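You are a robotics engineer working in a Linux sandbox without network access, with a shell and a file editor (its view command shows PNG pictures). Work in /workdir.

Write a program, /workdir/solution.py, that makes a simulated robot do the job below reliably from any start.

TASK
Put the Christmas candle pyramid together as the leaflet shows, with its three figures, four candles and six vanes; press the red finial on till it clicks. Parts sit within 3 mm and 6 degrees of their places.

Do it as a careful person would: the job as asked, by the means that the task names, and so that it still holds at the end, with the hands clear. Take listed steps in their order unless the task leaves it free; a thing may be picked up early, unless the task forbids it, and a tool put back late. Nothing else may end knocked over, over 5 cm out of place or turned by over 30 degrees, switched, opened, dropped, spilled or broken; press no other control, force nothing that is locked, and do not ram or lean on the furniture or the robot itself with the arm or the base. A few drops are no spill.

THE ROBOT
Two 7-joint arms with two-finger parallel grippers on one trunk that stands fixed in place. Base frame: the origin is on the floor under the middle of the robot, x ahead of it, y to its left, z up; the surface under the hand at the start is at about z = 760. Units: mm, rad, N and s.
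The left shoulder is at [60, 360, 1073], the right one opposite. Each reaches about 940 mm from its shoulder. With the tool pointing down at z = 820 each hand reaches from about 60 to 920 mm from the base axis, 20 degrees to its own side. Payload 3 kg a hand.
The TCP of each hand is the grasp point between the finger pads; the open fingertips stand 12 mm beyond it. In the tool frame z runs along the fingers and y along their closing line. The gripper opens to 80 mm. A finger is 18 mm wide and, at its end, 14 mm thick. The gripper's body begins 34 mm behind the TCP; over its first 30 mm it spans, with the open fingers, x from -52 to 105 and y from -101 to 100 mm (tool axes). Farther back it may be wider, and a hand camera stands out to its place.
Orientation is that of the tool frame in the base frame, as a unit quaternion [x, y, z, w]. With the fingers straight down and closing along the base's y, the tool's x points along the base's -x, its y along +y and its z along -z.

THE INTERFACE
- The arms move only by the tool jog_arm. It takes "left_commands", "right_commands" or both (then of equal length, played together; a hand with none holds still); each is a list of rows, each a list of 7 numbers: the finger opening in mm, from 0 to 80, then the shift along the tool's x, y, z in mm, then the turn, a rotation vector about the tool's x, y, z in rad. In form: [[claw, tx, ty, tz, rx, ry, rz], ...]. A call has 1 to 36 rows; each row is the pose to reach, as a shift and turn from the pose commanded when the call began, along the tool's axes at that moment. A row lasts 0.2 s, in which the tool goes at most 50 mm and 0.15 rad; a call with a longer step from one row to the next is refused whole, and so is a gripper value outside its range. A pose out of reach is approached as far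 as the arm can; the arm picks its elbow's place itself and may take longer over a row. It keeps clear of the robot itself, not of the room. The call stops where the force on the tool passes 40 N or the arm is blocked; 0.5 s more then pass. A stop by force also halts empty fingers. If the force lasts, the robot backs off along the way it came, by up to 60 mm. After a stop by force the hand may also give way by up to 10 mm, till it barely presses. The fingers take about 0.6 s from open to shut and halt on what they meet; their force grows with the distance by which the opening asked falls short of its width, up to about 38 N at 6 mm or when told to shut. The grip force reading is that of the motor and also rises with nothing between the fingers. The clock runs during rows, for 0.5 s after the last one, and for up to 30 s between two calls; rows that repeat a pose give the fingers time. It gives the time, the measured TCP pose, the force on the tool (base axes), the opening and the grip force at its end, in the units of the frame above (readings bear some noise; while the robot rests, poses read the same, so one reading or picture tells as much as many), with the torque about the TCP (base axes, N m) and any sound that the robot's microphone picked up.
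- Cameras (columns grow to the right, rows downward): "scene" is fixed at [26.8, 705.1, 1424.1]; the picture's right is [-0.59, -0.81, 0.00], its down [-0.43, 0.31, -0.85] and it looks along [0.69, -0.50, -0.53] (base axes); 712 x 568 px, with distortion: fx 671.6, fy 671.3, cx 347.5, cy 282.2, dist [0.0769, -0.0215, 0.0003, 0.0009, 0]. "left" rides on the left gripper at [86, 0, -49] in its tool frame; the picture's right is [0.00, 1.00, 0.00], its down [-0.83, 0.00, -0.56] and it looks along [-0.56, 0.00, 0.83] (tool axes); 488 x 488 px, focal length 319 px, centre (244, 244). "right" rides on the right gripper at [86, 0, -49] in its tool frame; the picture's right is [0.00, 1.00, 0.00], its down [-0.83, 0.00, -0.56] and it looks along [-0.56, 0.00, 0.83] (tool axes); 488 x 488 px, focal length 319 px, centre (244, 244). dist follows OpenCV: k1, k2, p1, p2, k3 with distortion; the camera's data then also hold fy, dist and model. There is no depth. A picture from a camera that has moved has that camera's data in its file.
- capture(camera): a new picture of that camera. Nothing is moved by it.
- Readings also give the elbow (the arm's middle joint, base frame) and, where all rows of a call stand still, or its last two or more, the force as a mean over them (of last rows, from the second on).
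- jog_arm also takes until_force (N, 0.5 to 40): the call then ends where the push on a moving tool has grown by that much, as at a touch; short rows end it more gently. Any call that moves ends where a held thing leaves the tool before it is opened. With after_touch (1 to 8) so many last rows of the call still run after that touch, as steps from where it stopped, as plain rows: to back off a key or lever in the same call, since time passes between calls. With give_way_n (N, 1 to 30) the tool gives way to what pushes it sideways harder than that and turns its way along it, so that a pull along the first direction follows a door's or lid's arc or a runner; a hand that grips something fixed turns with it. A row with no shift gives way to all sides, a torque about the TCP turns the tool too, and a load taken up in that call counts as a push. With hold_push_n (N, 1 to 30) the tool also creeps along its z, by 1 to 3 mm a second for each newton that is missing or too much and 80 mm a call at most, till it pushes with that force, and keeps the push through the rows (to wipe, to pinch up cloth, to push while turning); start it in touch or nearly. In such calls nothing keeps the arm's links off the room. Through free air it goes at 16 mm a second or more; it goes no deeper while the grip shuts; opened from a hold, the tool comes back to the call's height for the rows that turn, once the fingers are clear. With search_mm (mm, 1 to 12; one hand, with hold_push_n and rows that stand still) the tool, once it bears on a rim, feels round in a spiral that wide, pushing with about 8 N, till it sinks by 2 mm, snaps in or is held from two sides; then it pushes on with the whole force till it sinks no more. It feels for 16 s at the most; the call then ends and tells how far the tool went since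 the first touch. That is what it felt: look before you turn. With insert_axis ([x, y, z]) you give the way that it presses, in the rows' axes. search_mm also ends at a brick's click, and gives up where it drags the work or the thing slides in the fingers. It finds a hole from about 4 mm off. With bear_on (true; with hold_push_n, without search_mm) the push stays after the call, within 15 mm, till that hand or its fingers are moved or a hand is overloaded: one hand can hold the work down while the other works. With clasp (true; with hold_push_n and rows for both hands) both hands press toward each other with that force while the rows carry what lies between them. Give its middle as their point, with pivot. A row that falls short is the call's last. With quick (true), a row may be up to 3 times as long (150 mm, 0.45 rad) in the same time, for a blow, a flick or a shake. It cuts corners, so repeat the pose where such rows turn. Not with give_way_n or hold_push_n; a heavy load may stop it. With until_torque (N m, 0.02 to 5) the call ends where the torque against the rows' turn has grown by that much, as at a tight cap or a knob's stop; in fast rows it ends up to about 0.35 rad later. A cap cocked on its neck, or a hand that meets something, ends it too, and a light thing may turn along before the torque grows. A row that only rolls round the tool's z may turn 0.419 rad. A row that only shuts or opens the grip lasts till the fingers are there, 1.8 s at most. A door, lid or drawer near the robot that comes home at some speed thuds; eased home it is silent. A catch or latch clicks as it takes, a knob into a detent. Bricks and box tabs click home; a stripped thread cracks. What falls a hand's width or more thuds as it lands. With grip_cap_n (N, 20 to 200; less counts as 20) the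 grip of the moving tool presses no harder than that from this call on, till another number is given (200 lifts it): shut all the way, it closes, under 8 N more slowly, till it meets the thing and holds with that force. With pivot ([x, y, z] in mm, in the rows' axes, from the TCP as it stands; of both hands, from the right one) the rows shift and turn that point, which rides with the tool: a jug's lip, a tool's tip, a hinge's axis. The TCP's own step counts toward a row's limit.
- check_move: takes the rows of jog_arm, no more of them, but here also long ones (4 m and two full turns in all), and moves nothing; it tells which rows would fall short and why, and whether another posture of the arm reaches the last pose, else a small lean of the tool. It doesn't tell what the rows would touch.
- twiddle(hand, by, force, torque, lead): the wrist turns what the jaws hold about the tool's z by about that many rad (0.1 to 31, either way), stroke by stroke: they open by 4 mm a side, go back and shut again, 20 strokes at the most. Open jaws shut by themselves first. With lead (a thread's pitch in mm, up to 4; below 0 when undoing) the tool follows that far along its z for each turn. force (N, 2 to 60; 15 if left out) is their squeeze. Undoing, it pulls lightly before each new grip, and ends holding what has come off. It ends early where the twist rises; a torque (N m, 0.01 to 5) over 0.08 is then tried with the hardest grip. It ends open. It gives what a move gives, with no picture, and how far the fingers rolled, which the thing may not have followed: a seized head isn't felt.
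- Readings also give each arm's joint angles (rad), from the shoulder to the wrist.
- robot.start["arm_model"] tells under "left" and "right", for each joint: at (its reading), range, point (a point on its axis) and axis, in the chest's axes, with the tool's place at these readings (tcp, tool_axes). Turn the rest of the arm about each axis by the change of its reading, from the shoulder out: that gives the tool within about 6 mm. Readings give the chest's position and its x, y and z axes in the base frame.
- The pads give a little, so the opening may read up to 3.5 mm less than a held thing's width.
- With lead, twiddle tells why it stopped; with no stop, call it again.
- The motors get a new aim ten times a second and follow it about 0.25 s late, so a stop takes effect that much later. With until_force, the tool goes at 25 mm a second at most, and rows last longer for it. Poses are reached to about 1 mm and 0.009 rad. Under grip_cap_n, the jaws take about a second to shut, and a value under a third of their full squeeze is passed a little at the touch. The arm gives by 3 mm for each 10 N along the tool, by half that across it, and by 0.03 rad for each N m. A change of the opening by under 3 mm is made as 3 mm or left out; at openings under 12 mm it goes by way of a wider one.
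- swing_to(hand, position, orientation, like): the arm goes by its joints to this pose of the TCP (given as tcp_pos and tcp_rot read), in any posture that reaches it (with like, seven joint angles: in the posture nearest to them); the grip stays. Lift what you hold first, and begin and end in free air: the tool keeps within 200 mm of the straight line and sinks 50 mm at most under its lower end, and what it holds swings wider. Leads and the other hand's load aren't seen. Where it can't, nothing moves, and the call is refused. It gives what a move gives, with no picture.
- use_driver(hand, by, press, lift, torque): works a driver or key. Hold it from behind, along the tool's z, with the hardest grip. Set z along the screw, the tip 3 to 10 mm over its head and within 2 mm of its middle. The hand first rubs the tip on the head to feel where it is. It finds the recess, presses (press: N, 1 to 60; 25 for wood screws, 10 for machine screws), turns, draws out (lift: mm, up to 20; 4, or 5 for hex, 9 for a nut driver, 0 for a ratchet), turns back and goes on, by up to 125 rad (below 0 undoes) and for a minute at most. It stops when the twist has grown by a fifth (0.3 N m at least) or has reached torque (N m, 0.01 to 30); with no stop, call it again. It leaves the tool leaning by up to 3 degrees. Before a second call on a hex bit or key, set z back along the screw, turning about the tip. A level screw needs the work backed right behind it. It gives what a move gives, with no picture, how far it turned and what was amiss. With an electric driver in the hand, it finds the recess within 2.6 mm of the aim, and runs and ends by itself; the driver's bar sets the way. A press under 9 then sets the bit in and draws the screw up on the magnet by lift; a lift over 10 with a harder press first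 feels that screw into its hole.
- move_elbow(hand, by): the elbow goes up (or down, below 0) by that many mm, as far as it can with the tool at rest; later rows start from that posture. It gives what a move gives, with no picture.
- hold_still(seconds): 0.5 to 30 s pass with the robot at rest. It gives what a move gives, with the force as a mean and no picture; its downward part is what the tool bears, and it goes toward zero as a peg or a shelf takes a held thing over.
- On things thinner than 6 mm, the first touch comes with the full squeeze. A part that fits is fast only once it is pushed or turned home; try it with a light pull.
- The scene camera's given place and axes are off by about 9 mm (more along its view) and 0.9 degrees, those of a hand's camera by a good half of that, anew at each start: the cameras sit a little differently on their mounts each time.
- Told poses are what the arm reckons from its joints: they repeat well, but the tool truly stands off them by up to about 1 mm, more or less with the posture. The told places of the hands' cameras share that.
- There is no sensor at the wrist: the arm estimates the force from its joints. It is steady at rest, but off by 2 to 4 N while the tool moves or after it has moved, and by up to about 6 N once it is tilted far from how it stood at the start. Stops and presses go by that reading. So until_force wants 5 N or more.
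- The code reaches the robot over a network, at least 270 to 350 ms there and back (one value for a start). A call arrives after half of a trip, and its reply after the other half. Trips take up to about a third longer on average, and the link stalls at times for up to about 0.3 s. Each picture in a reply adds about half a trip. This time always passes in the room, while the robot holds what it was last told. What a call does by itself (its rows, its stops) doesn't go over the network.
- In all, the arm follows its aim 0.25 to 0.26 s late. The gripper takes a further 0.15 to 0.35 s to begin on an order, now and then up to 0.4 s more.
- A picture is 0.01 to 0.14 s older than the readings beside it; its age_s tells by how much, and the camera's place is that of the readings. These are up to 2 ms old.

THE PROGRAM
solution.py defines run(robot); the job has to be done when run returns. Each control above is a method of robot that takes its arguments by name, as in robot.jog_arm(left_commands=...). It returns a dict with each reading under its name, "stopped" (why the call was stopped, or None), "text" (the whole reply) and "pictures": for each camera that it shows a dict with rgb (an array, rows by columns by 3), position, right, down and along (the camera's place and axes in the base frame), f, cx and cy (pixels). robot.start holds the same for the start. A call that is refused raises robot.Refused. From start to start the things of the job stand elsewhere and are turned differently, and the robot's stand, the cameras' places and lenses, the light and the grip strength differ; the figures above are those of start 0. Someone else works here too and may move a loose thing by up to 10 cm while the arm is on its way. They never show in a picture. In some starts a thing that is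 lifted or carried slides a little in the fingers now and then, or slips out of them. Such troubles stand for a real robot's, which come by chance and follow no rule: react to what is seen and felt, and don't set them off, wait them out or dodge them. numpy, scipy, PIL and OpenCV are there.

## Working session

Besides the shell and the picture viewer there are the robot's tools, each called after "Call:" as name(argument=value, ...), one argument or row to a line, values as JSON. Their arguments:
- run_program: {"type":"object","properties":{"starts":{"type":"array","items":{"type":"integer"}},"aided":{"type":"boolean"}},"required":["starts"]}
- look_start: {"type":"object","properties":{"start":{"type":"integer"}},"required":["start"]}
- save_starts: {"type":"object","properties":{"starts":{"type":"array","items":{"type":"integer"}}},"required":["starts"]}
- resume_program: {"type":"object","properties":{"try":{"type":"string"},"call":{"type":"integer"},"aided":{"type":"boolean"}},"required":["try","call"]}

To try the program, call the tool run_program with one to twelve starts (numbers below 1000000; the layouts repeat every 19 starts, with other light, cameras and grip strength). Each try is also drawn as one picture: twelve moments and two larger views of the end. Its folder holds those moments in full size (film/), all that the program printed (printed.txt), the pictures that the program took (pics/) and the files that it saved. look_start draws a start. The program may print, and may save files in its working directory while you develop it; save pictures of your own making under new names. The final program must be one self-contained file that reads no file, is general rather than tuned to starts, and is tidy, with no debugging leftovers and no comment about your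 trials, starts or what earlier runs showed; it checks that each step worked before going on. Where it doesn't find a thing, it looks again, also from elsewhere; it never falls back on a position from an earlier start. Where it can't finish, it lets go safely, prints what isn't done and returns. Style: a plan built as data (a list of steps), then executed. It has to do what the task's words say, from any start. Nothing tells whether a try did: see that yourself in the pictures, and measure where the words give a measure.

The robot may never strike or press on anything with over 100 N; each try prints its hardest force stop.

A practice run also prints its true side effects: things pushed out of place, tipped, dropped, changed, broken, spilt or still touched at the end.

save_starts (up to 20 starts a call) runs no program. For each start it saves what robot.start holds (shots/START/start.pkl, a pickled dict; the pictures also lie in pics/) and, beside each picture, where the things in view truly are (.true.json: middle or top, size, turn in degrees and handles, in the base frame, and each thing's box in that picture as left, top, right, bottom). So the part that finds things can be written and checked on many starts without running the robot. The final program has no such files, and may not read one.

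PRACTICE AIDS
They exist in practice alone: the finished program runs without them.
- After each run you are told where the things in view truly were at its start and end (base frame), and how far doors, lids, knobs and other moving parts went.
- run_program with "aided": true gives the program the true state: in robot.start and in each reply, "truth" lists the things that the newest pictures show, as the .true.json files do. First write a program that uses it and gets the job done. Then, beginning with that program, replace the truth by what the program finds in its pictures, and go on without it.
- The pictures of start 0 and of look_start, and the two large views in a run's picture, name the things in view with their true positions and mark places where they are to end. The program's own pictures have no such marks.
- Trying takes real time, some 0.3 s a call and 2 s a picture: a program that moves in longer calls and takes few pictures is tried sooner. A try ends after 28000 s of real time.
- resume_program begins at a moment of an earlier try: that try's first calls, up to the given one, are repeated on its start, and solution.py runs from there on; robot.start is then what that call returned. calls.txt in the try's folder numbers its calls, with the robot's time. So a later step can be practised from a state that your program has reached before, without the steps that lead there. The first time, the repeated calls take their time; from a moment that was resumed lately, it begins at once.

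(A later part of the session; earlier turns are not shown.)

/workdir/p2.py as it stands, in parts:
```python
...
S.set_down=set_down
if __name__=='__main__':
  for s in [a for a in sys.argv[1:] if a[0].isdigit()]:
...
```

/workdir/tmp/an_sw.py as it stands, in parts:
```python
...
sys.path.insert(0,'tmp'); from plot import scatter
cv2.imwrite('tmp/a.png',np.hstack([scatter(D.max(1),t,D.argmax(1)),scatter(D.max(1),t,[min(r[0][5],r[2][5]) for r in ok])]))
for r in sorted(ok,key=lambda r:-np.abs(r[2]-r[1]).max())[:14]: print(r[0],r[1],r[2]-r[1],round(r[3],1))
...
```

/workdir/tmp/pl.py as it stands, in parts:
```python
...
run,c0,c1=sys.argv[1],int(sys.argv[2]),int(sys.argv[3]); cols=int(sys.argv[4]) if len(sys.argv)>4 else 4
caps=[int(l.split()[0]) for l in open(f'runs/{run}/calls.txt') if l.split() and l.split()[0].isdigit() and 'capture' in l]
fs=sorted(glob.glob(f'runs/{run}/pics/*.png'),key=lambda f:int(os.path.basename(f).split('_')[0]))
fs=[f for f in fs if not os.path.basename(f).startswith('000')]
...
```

```bash
cd /workdir; R=$(ls runs | tail -1 | cut -c1-3); for d in runs/${R}_*; do echo "== $d"; cut -c1-200 $d/printed.txt | tail -12; grep -h -E 'FORCED|PRESS' $d/log.txt | tr '\n' ' '; done
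```

```text
== runs/034_start81
put a spruce on the turntable: the spruce is not where it was
put a vane on the hub: the vane is not where it was
put a finial on the spindle: the finial is not where it was
ALL STEPS DONE
calls 840 sim 1564.0 real 2522 cpu 275 MB 369
 812  1505s PRESS True == runs/034_start82
ALL STEPS DONE
calls 827 sim 1445.0 real 2328 cpu 221 MB 367
 802  1390s PRESS True == runs/034_start83
ALL STEPS DONE
calls 833 sim 1498.8 real 2380 cpu 228 MB 367
 805  1439s PRESS True == runs/034_start84
put a vane on the hub: there is no way to put a vane on the hub
put a vane on the hub: the vane is not where it was
put a vane on the hub: the fingers stopped 6 mm short and 35 mm wide at the vane
ALL STEPS DONE
calls 872 sim 1707.1 real 2715 cpu 363 MB 392
 839  1631s FORCED CONE  845  1644s PRESS True == runs/034_start85
put a vane on the hub: the vane is not where it was
ALL STEPS DONE
calls 835 sim 1546.1 real 2478 cpu 236 MB 365
 808  1494s PRESS True == runs/034_start86
put a turntable on the base: there is no way to put a turntable on the base
put a spindle on the base: the left hand was stopped: stopped in row 5 (left hand): the force on the tool changed by as much as was asked (hand on the other arm); the commanded pose now lies on the ro
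put a spindle on the base: the left hand was stopped: stopped in row 5 (left hand): the force on the tool changed by as much as was asked (hand on the other arm); the commanded pose now lies on the ro
put a spindle on the base: the left hand was stopped: stopped in row 5 (left hand): the force on the tool changed by as much as was asked (hand on the other arm); the commanded pose now lies on the ro
put a spindle on the base: the left hand was stopped: stopped in row 6 (left hand): the force on the tool changed by as much as was asked (hand on the other arm); the commanded pose now lies on the ro
put a spindle on the base: the left hand was stopped: stopped in row 5 (left hand): the force on the tool changed by as much as was asked (hand on the other arm); the commanded pose now lies on the ro
put a spindle on the base: the left hand was stopped: stopped in row 5 (left hand): the force on the tool changed by as much as was asked (hand on the other arm); the commanded pose now lies on the ro
put a spindle on the base: the left hand was stopped: stopped in row 5 (left hand): the force on the tool changed by as much as was asked (hand on the other arm); the commanded pose now lies on the ro
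put a spindle on the base: the left hand was stopped: stopped in row 5 (left hand): the force on the tool changed by as much as was asked (hand on the other arm); the commanded pose now lies on the ro
put a spindle on the base: the right hand was stopped: None
FAILED at step 1 Trouble('it could not put a spindle on the base')
calls 115 sim 252.5 real 640 cpu 84 MB 366
== runs/034_start87
put a hub on the spindle: the hub is not where it was
put a hub on the spindle: a hub was not found
put a hub on the spindle: a hub was not found
FAILED at step 13 Trouble('it could not put a hub on the spindle')
calls 614 sim 1168.3 real 1744 cpu 187 MB 366
== runs/034_start89
put a bear on the turntable: the bear is not where it was
put a vane on the hub: there is no way to put a vane on the hub
put a vane on the hub: the vane is not where it was
ALL STEPS DONE
calls 885 sim 1611.9 real 2475 cpu 268 MB 367
 860  1560s PRESS True == runs/034_start91
put a vane on the hub: there is no way to put a vane on the hub
put a vane on the hub: the vane lies otherwise than planned for
ALL STEPS DONE
calls 834 sim 1491.6 real 2409 cpu 214 MB 366
 806  1434s PRESS True == runs/034_start94
ALL STEPS DONE
calls 772 sim 1373.8 real 2257 cpu 201 MB 364
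 746  1318s PRESS True == runs/034_start95
put a bear on the turntable: the bear is not where it was
put a bear on the turntable: the bear cannot be picked up as it seems to lie
put a bear on the turntable: the bear is not where it was
put a bear on the turntable: the bear is not where it was
put a bear on the turntable: the bear cannot be picked up as it seems to lie
put a bear on the turntable: the bear cannot be picked up as it seems to lie
put a bear on the turntable: the bear cannot be picked up as it seems to lie
put a bear on the turntable: the bear cannot be picked up as it seems to lie
put a bear on the turntable: the bear cannot be picked up as it seems to lie
FAILED at step 5 Trouble('it could not put a bear on the turntable')
calls 461 sim 975.8 real 1531 cpu 237 MB 359
== runs/034_start97
put a vane on the hub: the vane is not where it was
put a finial on the spindle: the finial is not where it was
put a finial on the spindle: the finial cannot be picked up as it seems to lie
put a finial on the spindle: the finial cannot be picked up as it seems to lie
put a finial on the spindle: the finial cannot be picked up as it seems to lie
put a finial on the spindle: the finial cannot be picked up as it seems to lie
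put a finial on the spindle: the finial cannot be picked up as it seems to lie
put a finial on the spindle: the finial cannot be picked up as it seems to lie
put a finial on the spindle: the finial cannot be picked up as it seems to lie
put a finial on the spindle: the finial cannot be picked up as it seems to lie
FAILED at step 15 Trouble('it could not put a finial on the spindle')
calls 949 sim 1764.1 real 2760 cpu 328 MB 372
 824  1480s FORCED CONE  828  1488s PRESS False 
```

```bash
cd /workdir && echo == 86; awk '$1>=84' runs/034_start86/log.txt | grep -v seek | cut -c1-215 | head -48; echo == 87; grep -n 'CHECKPOINT 13' runs/034_start87/log.txt; sed -n '/CHECKPOINT 13/,$p' runs/034_start87/log.txt | cut -c1-215 | head -30
```

```text
== 86
  85   191s   track turntable  0.9 n2 in hand [-0.3  -0.07 -0.37 -0.37  1.67 -0.36] on host [ -1.9    0.74  30.88   0.19   2.17 120.33]
  86   194s     l jog_arm 4 {'until_force': 10} tcp [771.9  19.4 812.1] F [ 4.3 -1.3  8.5] w 22.4 
  88   194s   track turntable  0.87 n6 in hand [-0.85 -0.13 -0.05 -0.75 11.1   1.28] on host [  0.36  -2.55  26.63  -5.06  10.13 117.7 ]
  89   198s     l jog_arm 7 {'until_force': 10} tcp [770.7  19.9 815. ] F [-0.3  1.2 14.2] w 22.4 
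  91   198s   track turntable  0.83 n3 in hand [-1.5  -0.08  0.54 -0.17 16.63  2.53] on host [  0.02  -1.23  28.24  -3.47   6.45 118.83]
  92   201s     l jog_arm 6 {'until_force': 10} tcp [769.9  19.7 815.8] F [ 0.5  1.3 16.1] w 22.6 
  94   201s   track turntable  0.87 n2 in hand [-2.09 -0.06  1.21  0.29 21.41  3.57] on host [  0.52  -1.19  28.57  -2.91   5.51 118.81]
  95   204s     l jog_arm 5 {'until_force': 10} tcp [770.1  18.5 814. ] F [ 0.  -0.4 12.4] w 22.6 
  97   204s   track turntable  0.85 n6 in hand [-3.37  0.08  3.04  1.42 33.02  5.49] on host [  2.32  -2.2   25.35  -8.49  11.27 117.44]
  98   210s     l jog_arm 16 {'until_force': 7} tcp [768.3  17.1 809. ] F [ 0.7 -2.6 10.4] w 22.2 
 100   210s   track turntable  0.79 n6 in hand [-4.35  0.04  4.96  2.48 46.84  5.73] on host [  4.12  -2.82  20.17 -10.67  11.58 118.58]
 101   215s     l jog_arm 10 {'until_force': 10} tcp [764.5  18.1 810.8] F [ 0.9 -1.4 -2. ] w 22.2 STOP stopped in row 10 (left hand): the force on the tool changed by as much as was asked; the commanded pose now li
 101   215s PRINT put a turntable on the base: the left hand was stopped: stopped in row 10 (left hand): the force on the tool changed by as much as was asked; the commanded pose now lies on the row's line, as far a
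 101   215s choose NONE ['[769.21  17.36 782.37] yaw 29.4 tilt 2.3']
 102   217s     l jog_arm 14 {'until_force': 6} tcp [764.7  18.3 810.6] F [-2.5 -0.2  1.4] w 22.2 STOP stopped in row 3 (left hand): the force on the tool changed by as much as was asked; the commanded pose now lies
 103   219s     l jog_arm 2  tcp [765.5  18.  808.3] F [ 3.3  0.1 12.8] w 47.2 
 103   219s PRINT put a turntable on the base: there is no way to put a turntable on the base
 103   219s CHECKPOINT 1 call 103 real 601
 103   219s choose spindle cost 1.8 [848.53 414.41 770.04] yaw -92.1 tilt 0.5 l[w8 o24 at [ -1   0 186] lean 10 az 180]  -> l[w8 o24 at [ -1   0 186] lean 10 az 150]
 104   222s     l jog_arm 7 {'until_force': 14} tcp [756.   18.9 833.1] F [ 0.9  1.2 -5.8] w 47.2 
 105   224s     l jog_arm 1  tcp [755.6  18.8 833.6] F [ 2.1  0.9 -6.1] w 24.2 
 106   226s     l jog_arm 6 {'until_force': 14} tcp [752.4  24.2 841.8] F [ 0.9 -0.9 -2. ] w 24.2 STOP stopped in row 5 (left hand): the force on the tool changed by as much as was asked (hand on the other arm); the
 106   226s PRINT put a spindle on the base: the left hand was stopped: stopped in row 5 (left hand): the force on the tool changed by as much as was asked (hand on the other arm); the commanded pose now lies on the
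 106   226s choose spindle cost 1.9 [848.53 414.41 770.04] yaw -92.1 tilt 0.5 l[w8 o24 at [  1   0 186] lean 10 az 210]  -> l[w8 o24 at [  1   0 186] lean 10 az 190]
 107   228s     l jog_arm 6 {'until_force': 14} tcp [748.3  28.2 848.9] F [-0.6 -0.6 -0.5] w 24.2 STOP stopped in row 5 (left hand): the force on the tool changed by as much as was asked (hand on the other arm); the
 107   228s PRINT put a spindle on the base: the left hand was stopped: stopped in row 5 (left hand): the force on the tool changed by as much as was asked (hand on the other arm); the commanded pose now lies on the
 107   228s choose spindle cost 1.9 [848.53 414.41 770.04] yaw -92.1 tilt 0.5 l[w8 o24 at [ -1   0 186] lean 20 az 149]  -> l[w8 o24 at [ -1   0 186] lean 20 az 140]
 108   231s     l jog_arm 6 {'until_force': 14} tcp [745.6  31.2 856.2] F [-1.1 -0.1 -1.5] w 24.2 STOP stopped in row 5 (left hand): the force on the tool changed by as much as was asked (hand on the other arm); the
 108   231s PRINT put a spindle on the base: the left hand was stopped: stopped in row 5 (left hand): the force on the tool changed by as much as was asked (hand on the other arm); the commanded pose now lies on the
 108   231s choose spindle cost 2.0 [848.53 414.41 770.04] yaw -92.1 tilt 0.5 l[w8 o24 at [  1   0 186] lean 20 az 238]  -> l[w8 o24 at [  1   0 186] lean 20 az 190]
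 109   234s     l jog_arm 6 {'until_force': 14} tcp [741.8  36.1 866. ] F [-0.9 -1.  -0.4] w 24.2 STOP stopped in row 6 (left hand): the force on the tool changed by as much as was asked (hand on the other arm); the
 109   234s PRINT put a spindle on the base: the left hand was stopped: stopped in row 6 (left hand): the force on the tool changed by as much as was asked (hand on the other arm); the commanded pose now lies on the
 109   234s choose spindle cost 2.1 [848.53 414.41 770.04] yaw -92.1 tilt 0.5 l[w8 o24 at [ -2   0 186] lean 30 az 118]  -> l[w8 o24 at [ -2   0 186] lean 30 az 130]
 110   236s     l jog_arm 6 {'until_force': 14} tcp [737.3  39.8 874.7] F [ 0.  -0.4 -0.8] w 24.2 STOP stopped in row 5 (left hand): the force on the tool changed by as much as was asked (hand on the other arm); the
 110   236s PRINT put a spindle on the base: the left hand was stopped: stopped in row 5 (left hand): the force on the tool changed by as much as was asked (hand on the other arm); the commanded pose now lies on the
 110   236s choose spindle cost 2.2 [848.53 414.41 770.04] yaw -92.1 tilt 0.5 l[w12 o28 at [  3   0 157] lean 50 az 238]  -> l[w12 o28 at [  3   0 157] lean 50 az 190]
 111   239s     l jog_arm 6 {'until_force': 14} tcp [733.7  43.1 883.5] F [-1.4 -1.9 -0.5] w 24.2 STOP stopped in row 5 (left hand): the force on the tool changed by as much as was asked (hand on the other arm); the
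 111   239s PRINT put a spindle on the base: the left hand was stopped: stopped in row 5 (left hand): the force on the tool changed by as much as was asked (hand on the other arm); the commanded pose now lies on the
 111   239s choose spindle cost 2.2 [848.53 414.41 770.04] yaw -92.1 tilt 0.5 l[w8 o24 at [ -2   0 186] lean 40 az 168]  -> l[w8 o24 at [ -2   0 186] lean 40 az 120]
 112   242s     l jog_arm 6 {'until_force': 14} tcp [729.1  46.6 892.4] F [-2.1 -0.3 -0.8] w 24.2 STOP stopped in row 5 (left hand): the force on the tool changed by as much as was asked (hand on the other arm); the
 112   242s PRINT put a spindle on the base: the left hand was stopped: stopped in row 5 (left hand): the force on the tool changed by as much as was asked (hand on the other arm); the commanded pose now lies on the
 112   242s choose spindle cost 2.2 [848.53 414.41 770.04] yaw -92.1 tilt 0.5 l[w8 o24 at [  2   0 186] lean 40 az 218]  -> l[w8 o24 at [  2   0 186] lean 40 az 190]
 113   244s     l jog_arm 6 {'until_force': 14} tcp [724.8  50.5 901.1] F [-1.4 -1.4  0.7] w 24.2 STOP stopped in row 5 (left hand): the force on the tool changed by as much as was asked (hand on the other arm); the
 113   244s PRINT put a spindle on the base: the left hand was stopped: stopped in row 5 (left hand): the force on the tool changed by as much as was asked (hand on the other arm); the commanded pose now lies on the
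 113   244s choose spindle cost 2.4 [848.53 414.41 770.04] yaw -92.1 tilt 0.5 l[w8 o24 at [  2   0 186] lean 30 az 268]  -> l[w8 o24 at [  2   0 186] lean 30 az 180]
 114   247s     l jog_arm 6 {'until_force': 14} tcp [715.9  48.9 927. ] F [ 1.6  1.  -0.4] w 24.2 
 115   252s     r jog_arm 22 {'until_force': 14} tcp [ 612.  -130.4  974.2] F [ 1.  -2.5 -3.2] w 80.0 
 115   252s PRINT put a spindle on the base: the right hand was stopped: None
== 87
421: 455   822s CHECKPOINT 13 call 455 real 1374
 455   822s CHECKPOINT 13 call 455 real 1374
 455   822s choose hub cost 3.6 [ 679.72 -274.13  770.12] yaw -103.2 tilt 0.2 r[w20 o36 at [-1  0 31] lean 10 az 256]  -> r[w20 o36 at [-1  0 31] lean 10 az 207]
 456   826s     r swing  tcp [ 711.6 -135.8  953.8] q [ 0.16  0.44  0.19  1.86 -0.3   0.58 -0.23] d 1.3 err 0.01 late 1.0 w 29.6  
 457   829s     r swing  tcp [ 678. -283.  850.] q [ 0.03  0.51  0.07  1.99  0.23  0.59 -1.43] d 1.2 err 0.02 late -0.0 w 29.6  
 458   829s   track hub  0.91 n2 [ 679.88 -274.3   769.77] yaw -103.2 tilt 0.1
 459   832s     r jog_arm 5  tcp [ 679.8 -278.8  823.2] F [-0.1  0.8  1.8] w 35.7 
 460   832s   track hub  0.92 n2 [ 679.88 -274.27  769.74] yaw -103.2 tilt 0.2
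 461   834s     r jog_arm 5 {'until_force': 10} tcp [ 679.7 -275.3  801.8] F [-0.9 -0.6 -0.2] w 35.7 
 462   836s     r jog_arm 1  tcp [ 680.4 -274.9  801.9] F [-1.  -1.  -0.2] w 17.9 
 463   838s     r jog_arm 5  tcp [ 679.5 -275.   851.9] F [-1.6  0.6  0.9] w 17.9 
 464   838s   track hub  0.86 n2 in hand [ 0.42 -0.09  0.64 -0.24  0.08 -0.34]
 464   838s choose hub cost 1.5 [ 679.97 -274.9   820.13] yaw 76.9 tilt 0.2 inhand  -> r[w19 o35 at [ 0  0 32] lean 10 az 205]
 465   840s     r swing L tcp [ 675.7  -86.8 1042.3] q [ 0.09  0.37  0.35  1.7  -0.03  0.99 -0.58] d 0.8 err 0.01 late 0.5 w 17.9  
 466   842s     r swing L tcp [ 726.6  -17.8 1045.7] q [ 0.16  0.63  0.43  1.31 -0.23  1.11 -0.19] d 0.4 err 0.01 late 0.2 w 0.0 STOP stopped (right hand): the held thing left the tool; the commanded pose is now the
 466   842s PRINT put a hub on the spindle: the hub is not where it was
 467   845s     l swing  tcp [751.2 196.  859.2] q [-0.27  0.94  0.32  1.54  1.34  1.22  0.72] d 0.4 err 0.01 late 0.1 w 29.6  
 468   847s     l swing  tcp [635.4  89.6 935.6] q [-0.13  0.39  0.51  2.08  1.09  0.55 -0.05] d 0.8 err 0.01 late -0.1 w 29.6  
 470   851s     l swing  tcp [728.4 148.7 907.3] q [-0.59  0.87  0.87  1.82  1.03  0.61  1.58] d 1.6 err 0.03 late 0.5 w 29.6  
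 472   854s     l swing  tcp [657.8 150.3 907.7] q [-0.74  0.76  0.99  2.07  1.2   0.56  1.4 ] d 0.3 err 0.01 late 0.6 w 29.6  
 473   856s     l swing  tcp [600.3 107.7 830.8] q [-0.1   0.54  0.52  2.18  0.68  0.26  1.14] d 0.6 err 0.03 late 0.1 w 29.6  
 474   858s     l swing  tcp [580.2  10.7 927.9] q [ 0.54  0.32  0.07  2.29  0.12 -0.04  0.93] d 0.6 err 0.01 late 0.2 w 29.6  
 476   865s     l swing  tcp [613.1 234.8 874.8] q [ 0.23  0.47 -0.21  2.01  0.96  1.11 -1.51] d 2.4 err 0.03 late 0.5 w 29.6  
 478   868s     l swing  tcp [618.  358.3 953.9] q [-0.02  0.31 -0.04  1.94  0.23  1.18 -0.71] d 0.8 err 0.01 late 0.7 w 29.6  
 480   870s     l swing  tcp [617.2 579.3 954.1] q [-0.26  0.46 -0.17  1.7   0.17  1.31 -1.03] d 0.3 err 0.04 late 0.4 w 29.6  
 482   875s     l swing  tcp [828.8 393.8 939.4] q [ 0.12  0.67 -0.15  1.59 -0.81  0.55 -2.65] d 1.6 err 0.02 late 0.5 w 29.6  
 484   878s     l swing  tcp [861.3 221.6 954.4] q [ 0.24  0.9  -0.03  1.06 -0.28  0.99 -3.32] d 0.7 err 0.01 late 0.6 w 29.6  
 486   882s     l swing  tcp [862.4 197.4 955.4] q [ 0.09  0.86  0.14  1.15  0.08  0.85 -2.5 ] d 0.8 err 0.01 late 0.5 w 29.6  
 488   886s     l swing  tcp [ 500.4  439.9 1081.7] q [-0.19 -0.31  0.01  2.37  0.01  1.08 -0.18] d 2.3 err 0.01 late 0.5 w 29.6  
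 489   890s     r swing  tcp [ 662.4 -115.8  942.1] q [ 0.41  0.44 -0.03  1.8  -0.03  0.9  -1.69] d 1.5 err 0.01 late -0.0 w 0.0  
 491   893s     r swing  tcp [ 630.  -345.9  942. ] q [ 0.08  0.23 -0.05  2.12 -0.02  0.79 -1.52] d 0.3 err 0.01 late 0.5 w 0.0  
```

```bash
cd /workdir && echo == 95; sed -n '/CHECKPOINT 5/,$p' runs/034_start95/log.txt | grep -v ' swing ' | cut -c1-200 | head -62; echo == 97;  sed -n '/CHECKPOINT 15/,$p' runs/034_start97/log.txt | grep -v ' swing ' | cut -c1-215 | head -44
```

```text
== 95
 209   382s CHECKPOINT 5 call 209 real 819
 209   382s choose NONE ['[789.95 491.83 770.15] yaw -11.0 tilt 0.7']
 209   382s choose_any ('l[w12 o28 at [-3  0 26] lean 9 az 171]', '[789.95 491.83 770.15] yaw -11.0 tilt 0.7', 'span 12 skew 0 cost 0.2')
 210   384s     l jog_arm 1  tcp [791.2 153.3 991.9] F [-0.1  0.6 -2.2] w 28.0 
 213   388s   track bear  0.74 n2 [789.97 491.86 770.26] yaw -10.5 tilt 0.5
 214   392s     l jog_arm 9  tcp [784.9 492.3 819.2] F [ 0.7 -0.4 -0.2] w 28.0 
 215   392s   track bear  0.79 n2 [789.63 492.1  770.68] yaw -10.1 tilt 0.7
 216   394s     l jog_arm 5 {'until_force': 10} tcp [788.8 492.6 797.3] F [-0.2  0.7  1.1] w 28.0 
 217   395s     l jog_arm 1  tcp [788.7 492.6 797.8] F [-0.2  0.2  2.1] w 12.5 
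 218   399s     l jog_arm 12  tcp [788.5 491.6 921.8] F [-1.3  2.6  0.8] w 12.5 
 219   399s   track bear  0.73 n2 in hand [ 0.43 -0.11  0.59  0.25 -0.89 -1.47]
 219   399s choose NONE ['[790.19 491.66 894.66] yaw -9.8 tilt 0.4']
 219   399s choose bear cost 0.7 [790.19 491.66 894.66] yaw -9.8 tilt 0.4 inhand  -> l[w14 o30 at [-2  0 27] lean 9 az 182]
 219   399s choose bear cost 3.8 [599.15  59.66 760.  ] yaw 0.0 tilt 0.0 l[w33 o49 at [ 1 -3 26] lean 50 az 270]  -> l[w33 o49 at [ 1 -3 26] lean 50 az 178]
 222   404s   track bear  0.77 n2 in hand [ 0.33 -0.09  0.7   0.24 -0.84 -1.67]
 223   407s     l jog_arm 3  tcp [597.7  59.7 792.7] F [-1.2 -0.7  1.9] w 12.5 
 224   409s     l jog_arm 6 {'until_force': 6} tcp [598.   59.4 787.7] F [-0.9 -1.4  0.9] w 12.5 STOP stopped in row 6 (left hand): the force on the tool changed by as much as was asked; the commanded
 225   412s     l jog_arm 8  tcp [589.7  60.  839.9] F [ 0.1 -0.4 -1.2] w 29.5 
 226   412s   track bear  0.73 n2 [600.82  57.58 760.44] yaw 0.7 tilt 0.8
 226   412s choose bear cost 3.8 [600.82  57.58 760.44] yaw 0.7 tilt 0.8 r[w33 o49 at [ 1 -3 26] lean 49 az 271]  -> r[w33 o49 at [ 1 -3 26] lean 50 az 178]
 228   416s     r jog_arm 1  tcp [ 500.3 -440.5 1078.9] F [-0.3 -0.7  0.5] w 49.0 
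 230   419s   track bear  0.58 n3 [601.9   57.05 760.41] yaw -1.1 tilt 0.8
 231   422s     r jog_arm 7  tcp [602.5  38.4 800.2] F [ 1.8 -1.6  1.1] w 49.0 
 232   422s   track bear  0.61 n3 [601.8   56.7  761.22] yaw -1.8 tilt 1.1
 233   424s     r jog_arm 5 {'until_force': 10} tcp [603.1  55.2 786.2] F [ 2.1 -1.   0.8] w 49.0 
 234   426s     r jog_arm 1  tcp [603.3  54.7 786.7] F [ 0.8 -0.5  1.6] w 32.8 
 235   428s     r jog_arm 4  tcp [601.4  56.  823.8] F [ 1.2 -0.5  0.6] w 0.0 STOP stopped in row 4 (right hand): the held thing left the tool; the commanded pose is now the measured one
 235   428s PRINT put a bear on the turntable: the bear is not where it was
 281   527s seek bear [('0.72', [957, 0, 803], 104)]
 281   527s choose NONE ['[942.61  -5.74 806.55] yaw -66.5 tilt 104.1']
 281   527s choose_any None
 281   527s PRINT put a bear on the turntable: the bear cannot be picked up as it seems to lie
 285   547s   track bear LOST 0.43 n3 [942.61  -5.74 806.55] yaw -66.5 tilt 104.1
 341   676s seek bear [('0.56', [621, 53, 771], 104)]
 341   676s choose bear cost 8.8 [636.35  54.29 774.53] yaw -88.7 tilt 103.8 r[w26 o42 at [0 4 3] lean 14 az 179] => l[w33 o49 at [ 1 -2 27] lean 50 az 60] -> l[w33 o49 at [ 1 -2 27] lean 30 az 178]
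 343   691s   track bear LOST 0.43 n3 [636.35  54.29 774.53] yaw -88.7 tilt 103.8
 343   691s PRINT put a bear on the turntable: the bear is not where it was
 350   706s   track bear LOST 0.44 n3 [636.35  54.29 774.53] yaw -88.7 tilt 103.8
 370   753s seek bear [('0.60', [640, 50, 773], 91)]
 370   753s choose NONE ['[624.66  54.05 773.14] yaw -102.3 tilt 91.1']
 370   753s choose_any ('l[w26 o42 at [ 0 -3  4] lean 16 az 356]', '[624.66  54.05 773.14] yaw -102.3 tilt 91.1', 'span 26 skew 0 cost 1.8')
 374   768s   track bear LOST 0.35 n3 [624.66  54.05 773.14] yaw -102.3 tilt 91.1
 374   768s PRINT put a bear on the turntable: the bear is not where it was
 379   776s   track bear LOST 0.38 n3 [624.66  54.05 773.14] yaw -102.3 tilt 91.1
 445   935s seek bear [('0.57', [954, -21, 787], 6)]
 445   935s choose NONE ['[956.   -19.4  771.42] yaw -90.0 tilt 6.3']
 445   935s choose_any None
 445   935s PRINT put a bear on the turntable: the bear cannot be picked up as it seems to lie
 449   954s   track bear  0.51 n3 [955.34 -19.07 773.45] yaw -85.1 tilt 7.4
 449   954s choose NONE ['[955.34 -19.07 773.45] yaw -85.1 tilt 7.4']
 449   954s choose_any None
 449   954s PRINT put a bear on the turntable: the bear cannot be picked up as it seems to lie
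 453   961s   track bear  0.54 n3 [955.32 -18.58 773.34] yaw -85.6 tilt 7.9
 453   961s choose NONE ['[955.32 -18.58 773.34] yaw -85.6 tilt 7.9']
 453   961s choose_any None
 453   961s PRINT put a bear on the turntable: the bear cannot be picked up as it seems to lie
 457   968s   track bear  0.49 n3 [955.84 -18.49 773.04] yaw -85.4 tilt 7.7
 457   968s choose NONE ['[955.84 -18.49 773.04] yaw -85.4 tilt 7.7']
 457   968s choose_any None
 457   968s PRINT put a bear on the turntable: the bear cannot be picked up as it seems to lie
 461   976s   track bear  0.54 n3 [955.61 -18.26 773.24] yaw -85.9 tilt 7.9
 461   976s choose NONE ['[955.61 -18.26 773.24] yaw -85.9 tilt 7.9']
== 97
 778  1410s CHECKPOINT 15 call 778 real 2379
 778  1410s choose finial cost 8.2 [ 689.38 -329.8   779.61] yaw -166.3 tilt 90.5 r[w19 o35 at [-5  0 -2] lean 3 az 25] => l[w19 o35 at [-1  0 25] lean 57 az 104] -> l[w19 o35 at [-1  0 25] lean 10 az 165]
 781  1419s   track finial  0.71 n3 [ 691.82 -330.67  779.87] yaw -165.7 tilt 90.4
 782  1422s     r jog_arm 5  tcp [ 693.5 -331.6  807.1] F [2.1 0.6 0.4] w 35.1 
 783  1422s   track finial  0.71 n3 [ 691.8  -330.46  779.42] yaw -164.2 tilt 89.9
 784  1425s     r jog_arm 5 {'until_force': 10} tcp [ 692.1 -331.7  784.9] F [1.  1.  1.1] w 35.1 
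 785  1426s     r jog_arm 1  tcp [ 692.2 -331.9  784.5] F [1.2 0.3 1. ] w 17.0 
 786  1428s     r jog_arm 4  tcp [ 689.8 -331.3  822.4] F [ 1.1 -0.1  0.6] w 17.0 
 787  1428s   track finial  0.76 n10 in hand [-0.55  0.02 -5.07  0.08 -0.33 -0.18]
 787  1428s choose finial cost 6.0 [ 688.72 -329.82  822.79] yaw -164.2 tilt 90.0 inhand => l[w19 o25 at [ 0  0 25] lean 40 az 120] -> l[w19 o35 at [ 0  0 25] lean 0 az 315]
 794  1441s   track finial  0.79 n2 in hand [-0.74  0.04 -5.    0.09  0.07 -0.12]
 795  1444s     l jog_arm 7  tcp [ 624.4 -153.2  918.1] F [-1.9 -1.4  1.7] w 24.6 
 796  1444s   track finial  0.8 n2 in hand [-0.74  0.02 -5.01 -0.04  0.11 -0.12]
 797  1447s     l jog_arm 5 {'until_force': 10} tcp [ 631.4 -165.3  901.2] F [-2.2 -0.5  4. ] w 24.6 
 798  1448s     l jog_arm 1  tcp [ 631.2 -165.4  901.2] F [-2.3 -0.6  3.9] w 17.6 
 799  1452s     r jog_arm 11  tcp [ 676.5 -242.9  941.6] F [1.9 0.  2.3] w 34.0 
 800  1452s   track finial  0.74 n2 in hand [-0.37  0.17 -0.06 -0.05  1.04 -0.59]
 800  1452s choose finial cost 0.9 [ 638.83 -179.15  882.24] yaw -148.9 tilt 40.0 inhand  -> l[w19 o35 at [ 0  0 25] lean 1 az 170]
 809  1463s   track finial  0.79 n2 in hand [-1.21 -0.13  0.43 -0.07  1.51 -0.65] on host [  0.87   1.1  247.49  -0.03   0.36  59.5 ]
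 810  1467s     l jog_arm 10 {'until_force': 10} tcp [ 769.1  119.  1002.1] F [-1.2 -0.8  4.1] w 17.6 
 812  1467s   track finial  0.81 n2 in hand [-1.16 -0.1   0.35 -0.03  1.85 -0.99] on host [ -0.37  -0.44 211.76  -0.4    0.16  59.85]
 813  1470s     l jog_arm 4 {'until_force': 10} tcp [ 770.2  119.3 1001.6] F [-0.5 -2.2  3. ] w 17.6 
 815  1470s   track finial  0.79 n2 in hand [-1.2  -0.11  0.38 -0.02  1.96 -1.32] on host [ -0.23   0.54 211.23   0.1    0.14  59.53]
 816  1473s     l jog_arm 4 {'until_force': 10} tcp [ 770.4  119.1 1001.6] F [-0.4 -2.8  3.2] w 17.6 
 818  1473s   track finial  0.82 n2 in hand [-1.28 -0.11  0.4  -0.04  1.96 -1.62] on host [ -0.03   0.83 211.3    0.06   0.16  60.56]
 819  1476s     l jog_arm 4 {'until_force': 10} tcp [ 769.4  118.4 1002.4] F [-0.2 -1.8  3.2] w 17.6 
 821  1476s   track finial  0.8 n2 in hand [-1.24 -0.11  0.39 -0.04  1.87 -1.91] on host [  0.21  -0.18 211.81   0.13   0.1   60.56]
 822  1480s     l jog_arm 10 {'until_force': 7} tcp [769.8 118.2 989.9] F [ 0.1 -1.8  5.7] w 17.6 
 824  1480s   track finial  0.82 n2 in hand [-1.17 -0.1   0.24 -0.09  2.45 -1.97] on host [  0.16  -0.12 199.61  -0.14   0.56  60.31]
 824  1480s FORCED CONE
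 825  1483s     l jog_arm 5  tcp [770.9 118.  998.5] F [-0.8 -1.1  0.1] w 24.3 
 826  1484s     l jog_arm 1  tcp [770.7 117.8 999.2] F [-0.4 -0.6  3.7] w 0.0  heard: snap
 827  1486s     l jog_arm 9 {'until_force': 30} tcp [770.1 118.  989.9] F [ 0.3 -0.9  5.4] w 0.0 
 828  1488s     l jog_arm 1  tcp [770.1 118.  990. ] F [ 0.2 -1.   5.3] w 0.0 
 828  1488s PRESS False
 829  1490s     l jog_arm 10 {'until_force': 10} tcp [ 770.   118.  1010.3] F [-0.9 -2.1  2.9] w 0.0 
 831  1490s   track finial LOST 0.46 n12 in hand [0. 0. 0. 0. 0. 0.] on host [  0.41  -0.08 211.25   0.28   0.11  59.8 ]
 831  1490s PRINT put a finial on the spindle: the finial is not where it was
 919  1684s seek finial [('0.57', [945, 153, 798], 85)]
 919  1684s choose NONE ['[944.12 170.96 796.53] yaw -92.0 tilt 84.6']
 919  1684s choose_any None
 919  1684s PRINT put a finial on the spindle: the finial cannot be picked up as it seems to lie
 925  1704s   track finial  0.59 n3 [946.07 171.14 798.11] yaw -97.9 tilt 86.9
 925  1704s choose NONE ['[946.07 171.14 798.11] yaw -97.9 tilt 86.9']
```

```bash
cd /workdir && cat src/d_find.py; grep -h -c 'left the tool' runs/027_*/log.txt runs/034_*/log.txt | tr '\n' ' '; echo; grep -E 'left the tool' runs/0{23,27,34}_*/log.txt | cut -c1-120
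```

```text
# ---------------------------------------------------------------- finding things

SHADES = [  # the colour; log(red / green), log(blue / green) and log(green); their spreads
    ('table', (0.38, -0.42, 4.35), (0.04, 0.08, 0.25)), ('table', (0.31, -0.27, 4.55), (0.04, 0.07, 0.2)),
    ('table', (0.22, -0.13, 4.8), (0.05, 0.07, 0.2)),
    ('grey', (0.07, -0.06, 4.45), (0.045, 0.045, 0.35)), ('white', (-0.04, 0.04, 5.2), (0.04, 0.04, 0.3)),
    ('brown', (0.48, -0.34, 3.95), (0.06, 0.08, 0.3)), ('brown', (0.41, -0.24, 4.35), (0.05, 0.05, 0.22)),
    ('brown', (0.33, -0.14, 4.47), (0.05, 0.05, 0.2)),
    ('pale', (0.21, -0.35, 4.5), (0.045, 0.06, 0.3)), ('pale', (0.16, -0.27, 5.0), (0.04, 0.05, 0.22)),
    ('pale', (0.12, -0.19, 5.27), (0.04, 0.05, 0.16)),
    ('brass', (0.30, -1.0, 4.3), (0.10, 0.28, 0.45)), ('dark', (0.50, -0.35, 2.5), (0.30, 0.30, 0.5)),
    ('red', (1.15, -0.05, 3.65), (0.32, 0.12, 0.5)), ('green', (-0.60, -0.40, 4.45), (0.18, 0.12, 0.5))]
CELL = 2.0
FACING = turn('z', -90)
SURE, LIKELY, DOUBTFUL = 0.7, 0.55, 0.35


def log_colours(rgb):
    logs = np.log(rgb + 4)
    return np.stack([logs[..., 0] - logs[..., 1], logs[..., 2] - logs[..., 1], logs[..., 1]], -1)


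@functools.lru_cache(maxsize=48)
def colour_maps(picture):
    """For each colour, how likely each pixel has it (0 to 255). Dark is what is darker than all round it."""
    features = log_colours(picture.rgb) - np.float32(picture.cast)
    odds = np.stack([-0.5 * (((features - np.float32(mean)) / np.float32(spread)) ** 2).sum(-1)
                     - np.float32(np.log(np.prod(spread))) for _, mean, spread in SHADES])
    odds = np.exp(odds - odds.max(0))
    odds *= 255 / odds.sum(0)
    names = np.array([name for name, _, _ in SHADES])
    maps = {name: odds[names == name].sum(0) for name in set(names)}
    sunk = cv2.morphologyEx(np.log(picture.rgb[..., 0] + 8), cv2.MORPH_BLACKHAT, np.ones((27, 27), np.uint8))
    maps['dark'] = np.clip((sunk - 0.25) / 0.4, 0, 1) * 255
    return {name: layer.astype(np.uint8) for name, layer in maps.items()}


def outline_mask(picture, things):
    """Where the things, each a shape and its chain, show in the picture."""
    mask = np.zeros(picture.rgb.shape[:2], np.uint8)
    for shape, chain in things:
        view = inv(picture.pose) @ chained(chain)
        for solid in shape.solids:
            seen = apply(view, solid)
            if seen[:, 2].max() > 20:
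                pixels = np.clip(picture.pixels(np.c_[seen[:, :2], np.maximum(seen[:, 2], 5)]), -2e4, 2e4)
                cv2.fillConvexPoly(mask, cv2.convexHull(np.round(pixels).astype(np.int32)), 1)
    return cv2.dilate(mask, np.ones((3, 3), np.uint8))


class Evidence:
    """What several pictures say of the colour at points in space, leaving out what known things account for."""

    def __init__(self, pictures, known, low, high):
        self.known, self.low, self.maps, self.layers = known, np.array(low, float), {}, {}
        self.size = np.ceil((np.array(high) - low) / CELL).astype(int)
        spots = np.dstack(np.meshgrid(*[self.low[k] + CELL * np.arange(self.size[k]) for k in (0, 1)], TABLE + 10))
        weights = {}
        for picture in pictures:
            seen = apply(inv(picture.pose), spots)
            weights[picture] = np.float32((seen[..., 2] > 30) * np.minimum(1, 330 / np.linalg.norm(seen, axis=-1)) ** 4)
            weights[picture][~picture.inside(picture.pixels(seen), -150)] = 0
        self.weights = {picture: weight for picture, weight in weights.items() if (weight > 0.3).mean() > 0.02}

    def told(self, picture, colours):
        """The picture's odds for the colours, and where it has a say."""
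        if (picture, colours) not in self.maps:
            alike = [(thing.shape, thing.chain) for thing in self.known if thing.kind.colours & set(colours.split())]
            clear = 1 - outline_mask(picture, picture.hands + alike)
            self.maps[picture, colours] = np.dstack([sum(map(colour_maps(picture).get, colours.split())) * clear, 255 * clear])
        return self.maps[picture, colours]

    def layer(self, colours, level):
        """The evidence for the colours over a level plane."""
        if (colours, level) not in self.layers:
            total = np.zeros((*self.size[::-1], 2), np.float32)
            for picture, weight in self.weights.items():
                plane = inv(picture.pose)[:3] @ [[CELL, 0, self.low[0]], [0, CELL, self.low[1]],
                                                 [0, 0, TABLE + 3.0 * level], [0, 0, 1]]
                lens = np.array([[picture.focal, 0, picture.centre[0]], [0, picture.focal, picture.centre[1]], [0, 0, 1]])
                total += weight[..., None] * cv2.warpPerspective(self.told(picture, colours), lens @ plane, tuple(self.size),
                                                                 flags=cv2.INTER_LINEAR | cv2.WARP_INVERSE_MAP)
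            self.layers[colours, level] = (total[..., 0] + 5) / (total[..., 1] + 25)
        return self.layers[colours, level]

    def at(self, colours, spots, offset):
        """The evidence at a point's offset from each of the spots, which are (x, y)."""
        cells = np.clip(np.round((spots + offset[:2] - self.low) / CELL).astype(int), 0, self.size - 1)
        return self.layer(colours, round((offset[2] - TABLE) / 3))[cells[:, 1], cells[:, 0]]

    def score(self, groups, pose, spots):
        """How well the groups of points agree with the pictures, with the pose moved to each of the spots."""
        means = [np.mean([self.at(colours, spots, point) for point in apply(pose, points)], axis=0)
                 for colours, points in groups]
        return np.mean(means[:-1], axis=0) - 0.7 * means[-1]


@functools.lru_cache(maxsize=None)
def template(kind, which):
    """A kind's marks for one of its rests, and last the points round it that should differ in colour."""
    rest, (colours, inner) = kind.rests[which], kind.marks[-1]
    if kind.border:
        return kind.marks + [(colours, np.array(kind.border, float))]
    inner, skin = apply(rest, inner), cKDTree(apply(rest, kind.shape.skin(max(2, kind.shape._prepare().radius / 40)))[:, :2])
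    outer = []
    for point, way in itertools.product(inner, circle(1, 4)):
        steps = point[:2] + np.arange(2, 24)[:, None] * way
        outside = steps[skin.query(steps)[0] > 4.5]
        outer += [np.r_[step, point[2]] for step in outside[:1]]
    outer = np.array(outer or [inner.mean(0) + (2 * kind.shape.radius, 0, 0)])
    return kind.marks + [(colours, apply(inv(rest), outer[::len(outer) // 24 + 1]))]


def apart(kind, a, b):
    """How far two poses of a kind are from being the same, in mm at its corners."""
    corners = kind.shape._prepare().corners[::len(kind.shape.corners) // 12 + 1]
    moved = np.einsum('sij,pj->spi', (b @ np.array(kind.likenesses))[:, :3], np.c_[corners, np.ones(len(corners))])
    return np.linalg.norm(moved - apply(a, corners), axis=2).max(1).min()


def proposals(kind, evidence, heights, most):
    """The poses at which the colours suit the kind best, at most so many for each of its rests."""
    found = []
    for which, height in itertools.product(range(len(kind.rests)), heights):
        groups, rest = template(kind, which), shift(0, 0, TABLE + height) @ kind.rests[which]
        anchor = apply(rest, groups[0][1][0])
        rest = shift(*-anchor[:2]) @ rest
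        layer = evidence.layer(groups[0][0], round((anchor[2] - TABLE) / 3))
        stride = 1 + int(np.sqrt((layer > 0.25).sum() / 8000))
        spots = evidence.low + CELL * stride * np.argwhere(layer[::stride, ::stride] > 0.25)[:, ::-1]
        if not len(spots):
            continue
        repeats = sum(spin[2, 2] > 0 for spin in kind.likenesses) if rest[2, 2] > 0.99 else 1
        step = min(15.0, 180 / kind.shape.radius + 1)
        for yaw in np.arange(0, 360 / repeats - 1e-6, step):
            scores = evidence.score(groups, turn('z', yaw) @ rest, spots)
            for _ in range(8):
                best = scores.argmax()
                if scores[best] < 0.25:
                    break
                found.append((scores[best], which, shift(*spots[best]) @ turn('z', yaw) @ rest))
                scores[np.linalg.norm(spots - spots[best], axis=1) < 14] = 0
    chosen = []
    for _, which, pose in sorted(found, key=lambda item: -item[0]):
        middle = apply(pose, kind.shape.middle)
        rivals = [other for rest, spot, other in chosen if rest == which and np.linalg.norm(spot - middle) < 30]
        if (len(rivals) < (8 if kind is TURNTABLE else 4) and sum(rest == which for rest, _, _ in chosen) < most
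                and all(apart(kind, pose, other) > 8 for other in rivals)):
            chosen.append((which, middle, pose))
    return [(which, pose) for which, _, pose in chosen]


def match(shape, chain, pictures, reaches=(6, 5, 4, 3, 2, 1.5), most=120):
    """Fits the free guesses of a shape's chain to the pictures that show it best; gives the share that matches."""
    counts = [len(visible_edges(picture, shape, chain, 1000)[0]) for picture in pictures]
    best = [pictures[k] for k in np.argsort(counts)[::-1][:5] if counts[k] > 8]
    shares, counts = fit([(picture, shape, chain) for picture in best], reaches, most)
    return (shares @ counts) / (counts.sum() + 10)


def grounded(kind, pose):
    """Takes out the error in height of a thing that rests on the table or a mat; what isn't a part lies level too."""
    if not kind.grips:
        return shift(*pose[:2, 3], TABLE + kind.heights[0]) @ turn('z', yaw_of(pose)) @ kind.rests[0]
    lowest = apply(pose, kind.shape.corners)[:, 2].min() - TABLE
    error = min((lowest - height for height in kind.heights if height != 5), key=abs)
    return shift(0, 0, -error) @ pose if abs(error) < 3.5 else pose


def settle(kind, pose, pictures):
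    """Fits a thing first as resting level, then as free to lean; gives its pose and the share that matches."""
    middle = shift(*apply(pose, kind.shape.middle))
    chain = [Guess(middle, (8, 8, 2, 3, 3, 12)), Guess(inv(middle) @ pose)]
    share = match(kind.shape, chain, pictures, (7, 6, 5, 4))
    if share > 0.08:
        chain[0].trust((4, 8) if kind.grips else (4, 4, 1, 0.3, 0.3, 3))
        share = match(kind.shape, chain, pictures, (4, 3, 2, 1.5))
    return grounded(kind, chained(chain)), share


def overlap(a, b):
    return np.linalg.norm(a.middle - b.middle) < min(30, a.shape.radius)


def sunk(thing, known):
    """The share of a thing's surface that lies deep inside known things."""
    points = apply(thing.pose, thing.shape.skin(max(3, thing.shape.radius / 10)))
    return np.any([other.shape.gap(apply(inv(other.pose), points), 0) < -1.5 for other in known] + [points[:, 2] < TABLE - 2],
                  axis=0).mean()


def candidates(kind, pictures, known, low, high, count=1, heights=None):
    """The likeliest new things of a kind between two corners (x, y), best first, each with its score."""
    margin = 2 * kind.shape.radius
    evidence = Evidence(pictures, known, np.subtract(low, margin), np.add(high, margin))
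    found = []
    for which, pose in proposals(kind, evidence, heights or kind.heights, 6 + 2 * count):
        pose, share = settle(kind, pose, pictures)
        thing = Thing(kind, min((pose @ spin for spin in kind.likenesses), key=lambda pose: angle_between(pose, FACING)))
        thing.score = (share + 0.5 * evidence.score(template(kind, which), pose, np.zeros((1, 2)))[0]
                       - 1.5 * max(0.0, sunk(thing, known) - 0.2))
        if (thing.middle[:2] > low).all() and (thing.middle[:2] < high).all():
            found.append(thing)
    chosen = []
    for thing in sorted(found, key=lambda thing: -thing.score):
        if not any(overlap(thing, other) for other in chosen + [other for other in known if other.kind is kind]):
            chosen.append(thing)
    return chosen
0 1 2 0 0 0 1 0 0 0 2 0 0 0 0 0 0 0 1 0 0 0 1 1 
runs/023_start62/log.txt: 272   506s     l swing_to   tcp [763.  205.3 960.7] F [ 0.3 -0.1 -0.2] w 36.0 STOP stopped (ri
runs/023_start65/log.txt: 677  1172s     r swing_to   tcp [684.9 -53.6 907.7] F [-0.6 -0.5  0.5] w 0.0 STOP stopped (rig
runs/027_start70/log.txt:  75   171s     l swing_to   tcp [706.1 226.8 840.3] F [-1.5  1.8 -0.2] w 0.0 STOP stopped (lef
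runs/027_start71/log.txt: 601  1179s     r jog_arm 13  tcp [751.4 -70.3 820.8] F [-1.6  1.3 -0.7] w 0.0 STOP stopped in 
runs/027_start71/log.txt: 664  1315s     r swing_to   tcp [ 789.9 -216.   889.4] F [-1.3  0.9 -0.7] w 0.0 STOP stopped (
runs/027_start75/log.txt: 682  1191s     r swing_to   tcp [590.8 -66.1 903.8] F [ 1.1 -0.7 -0.5] w 0.0 STOP stopped (rig
runs/027_start79/log.txt: 585  1057s     r swing_to   tcp [ 756.8 -258.9  953. ] F [-1.8  3.2  3.3] w 0.0 STOP stopped (
runs/027_start79/log.txt: 640  1174s     r swing_to   tcp [ 633.5 -211.1  941. ] F [-0.8  0.7  0.9] w 0.0 STOP stopped (
runs/034_start87/log.txt: 466   842s     r swing L tcp [ 726.6  -17.8 1045.7] q [ 0.16  0.63  0.43  1.31 -0.23  1.11 -0.
runs/034_start95/log.txt: 235   428s     r jog_arm 4  tcp [601.4  56.  823.8] F [ 1.2 -0.5  0.6] w 0.0 STOP stopped in r
runs/034_start97/log.txt: 711  1299s     r jog_arm 16 {'until_force': 6} tcp [ 874.3 -409.9  792.3] F [ 0.9 -0.2  0. ] w
```

```bash
cd /workdir && cat > tmp/pc.py <<'E'
"""python tmp/pc.py RUN:call ... : the picture taken at each call -> tmp/a.png"""
import sys,json,glob,os,cv2,numpy as np
def pics(run):
    caps=[int(l.split()[0]) for l in open(f'runs/{run}/calls.txt') if l.split() and l.split()[0].isdigit() and 'capture' in l]
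    fs=sorted(glob.glob(f'runs/{run}/pics/*.png'),key=lambda f:int(os.path.basename(f).split('_')[0]))
    fs=[f for f in fs if not os.path.basename(f).startswith('000')]
    return dict(zip(caps[::-1],fs[::-1]))
if __name__=='__main__':
    T=[]
    for a in sys.argv[1:]:
        run,c=a.split(':'); P=pics(run); c=min(P,key=lambda k:abs(k-int(c)))
        im=cv2.imread(P[c]); im=(255*(im/255.)**.8).astype('u1'); cv2.putText(im,'%s %d'%(run[-2:],c),(4,18),0,.6,(0,255,255),2); T.append(im)
    cols=4; T+=[T[0]*0]*(-len(T)%cols); cv2.imwrite('tmp/a.png',np.vstack([np.hstack(T[i:i+cols]) for i in range(0,len(T),cols)]))
E
python tmp/pc.py 034_start86:84 034_start86:85 034_start87:469 034_start87:475 034_start95:343 034_start95:348 034_start95:374 034_start95:379; sed -n '/ 831 /,$p' runs/034_start97/log.txt | grep -E 'STOP|heard|jog' | cut -c1-220; tail -12 runs/034_start97/log.txt | grep swing | tail -3;  sed -n '/FORCED/,+9p' runs/034_start84/log.txt | cut -c1-150
```

```text
 947  1761s     l swing  tcp [ 748.4  246.4 1087.2] q [-0.79  0.43  0.95  1.88  0.94  0.63 -1.46] d 1.9 err 0.01 late 2.5 w 0.0  
 948  1764s     l swing  tcp [924.6 253.1 906.5] q [-0.29  1.24  0.69  0.9   0.09  0.69 -3.13] d 1.7 err 0.05 late 0.0 w 0.0  
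 839  1631s FORCED CONE
 840  1635s     r jog_arm 5  tcp [770.9 120.7 999. ] F [0.1 1.2 1.8] w 24.8 
 841  1636s     r jog_arm 1  tcp [770.8 120.7 999. ] F [0.  1.3 1.9] w 17.4 
 842  1639s     r jog_arm 10 {'until_force': 30} tcp [770.8 120.7 998.7] F [-0.1  0.8 13.6] w 17.4 
 843  1640s     r jog_arm 4 {'until_force': 30} tcp [770.8 121.2 996.2] F [ 0.   1.1 16.4] w 17.8 
 844  1642s     r jog_arm 5 {'until_force': 30} tcp [771.2 121.2 993.5] F [-0.8  0.7 18.4] w 17.8  heard: snap
 845  1644s     r jog_arm 5  tcp [770.8 121.4 993.6] F [0.1 0.4 2.2] w 17.8 
 845  1644s PRESS True
 846  1647s     r jog_arm 8  tcp [ 754.9  109.5 1038.8] F [-2.   0.3  1.4] w 34.8 
 848  1647s   track finial  0.65 n12 [771.25 118.97 964.02] yaw -99.5 tilt 0.3 on host [  0.24   0.33 199.04   0.37  -0.4    5.75]
```

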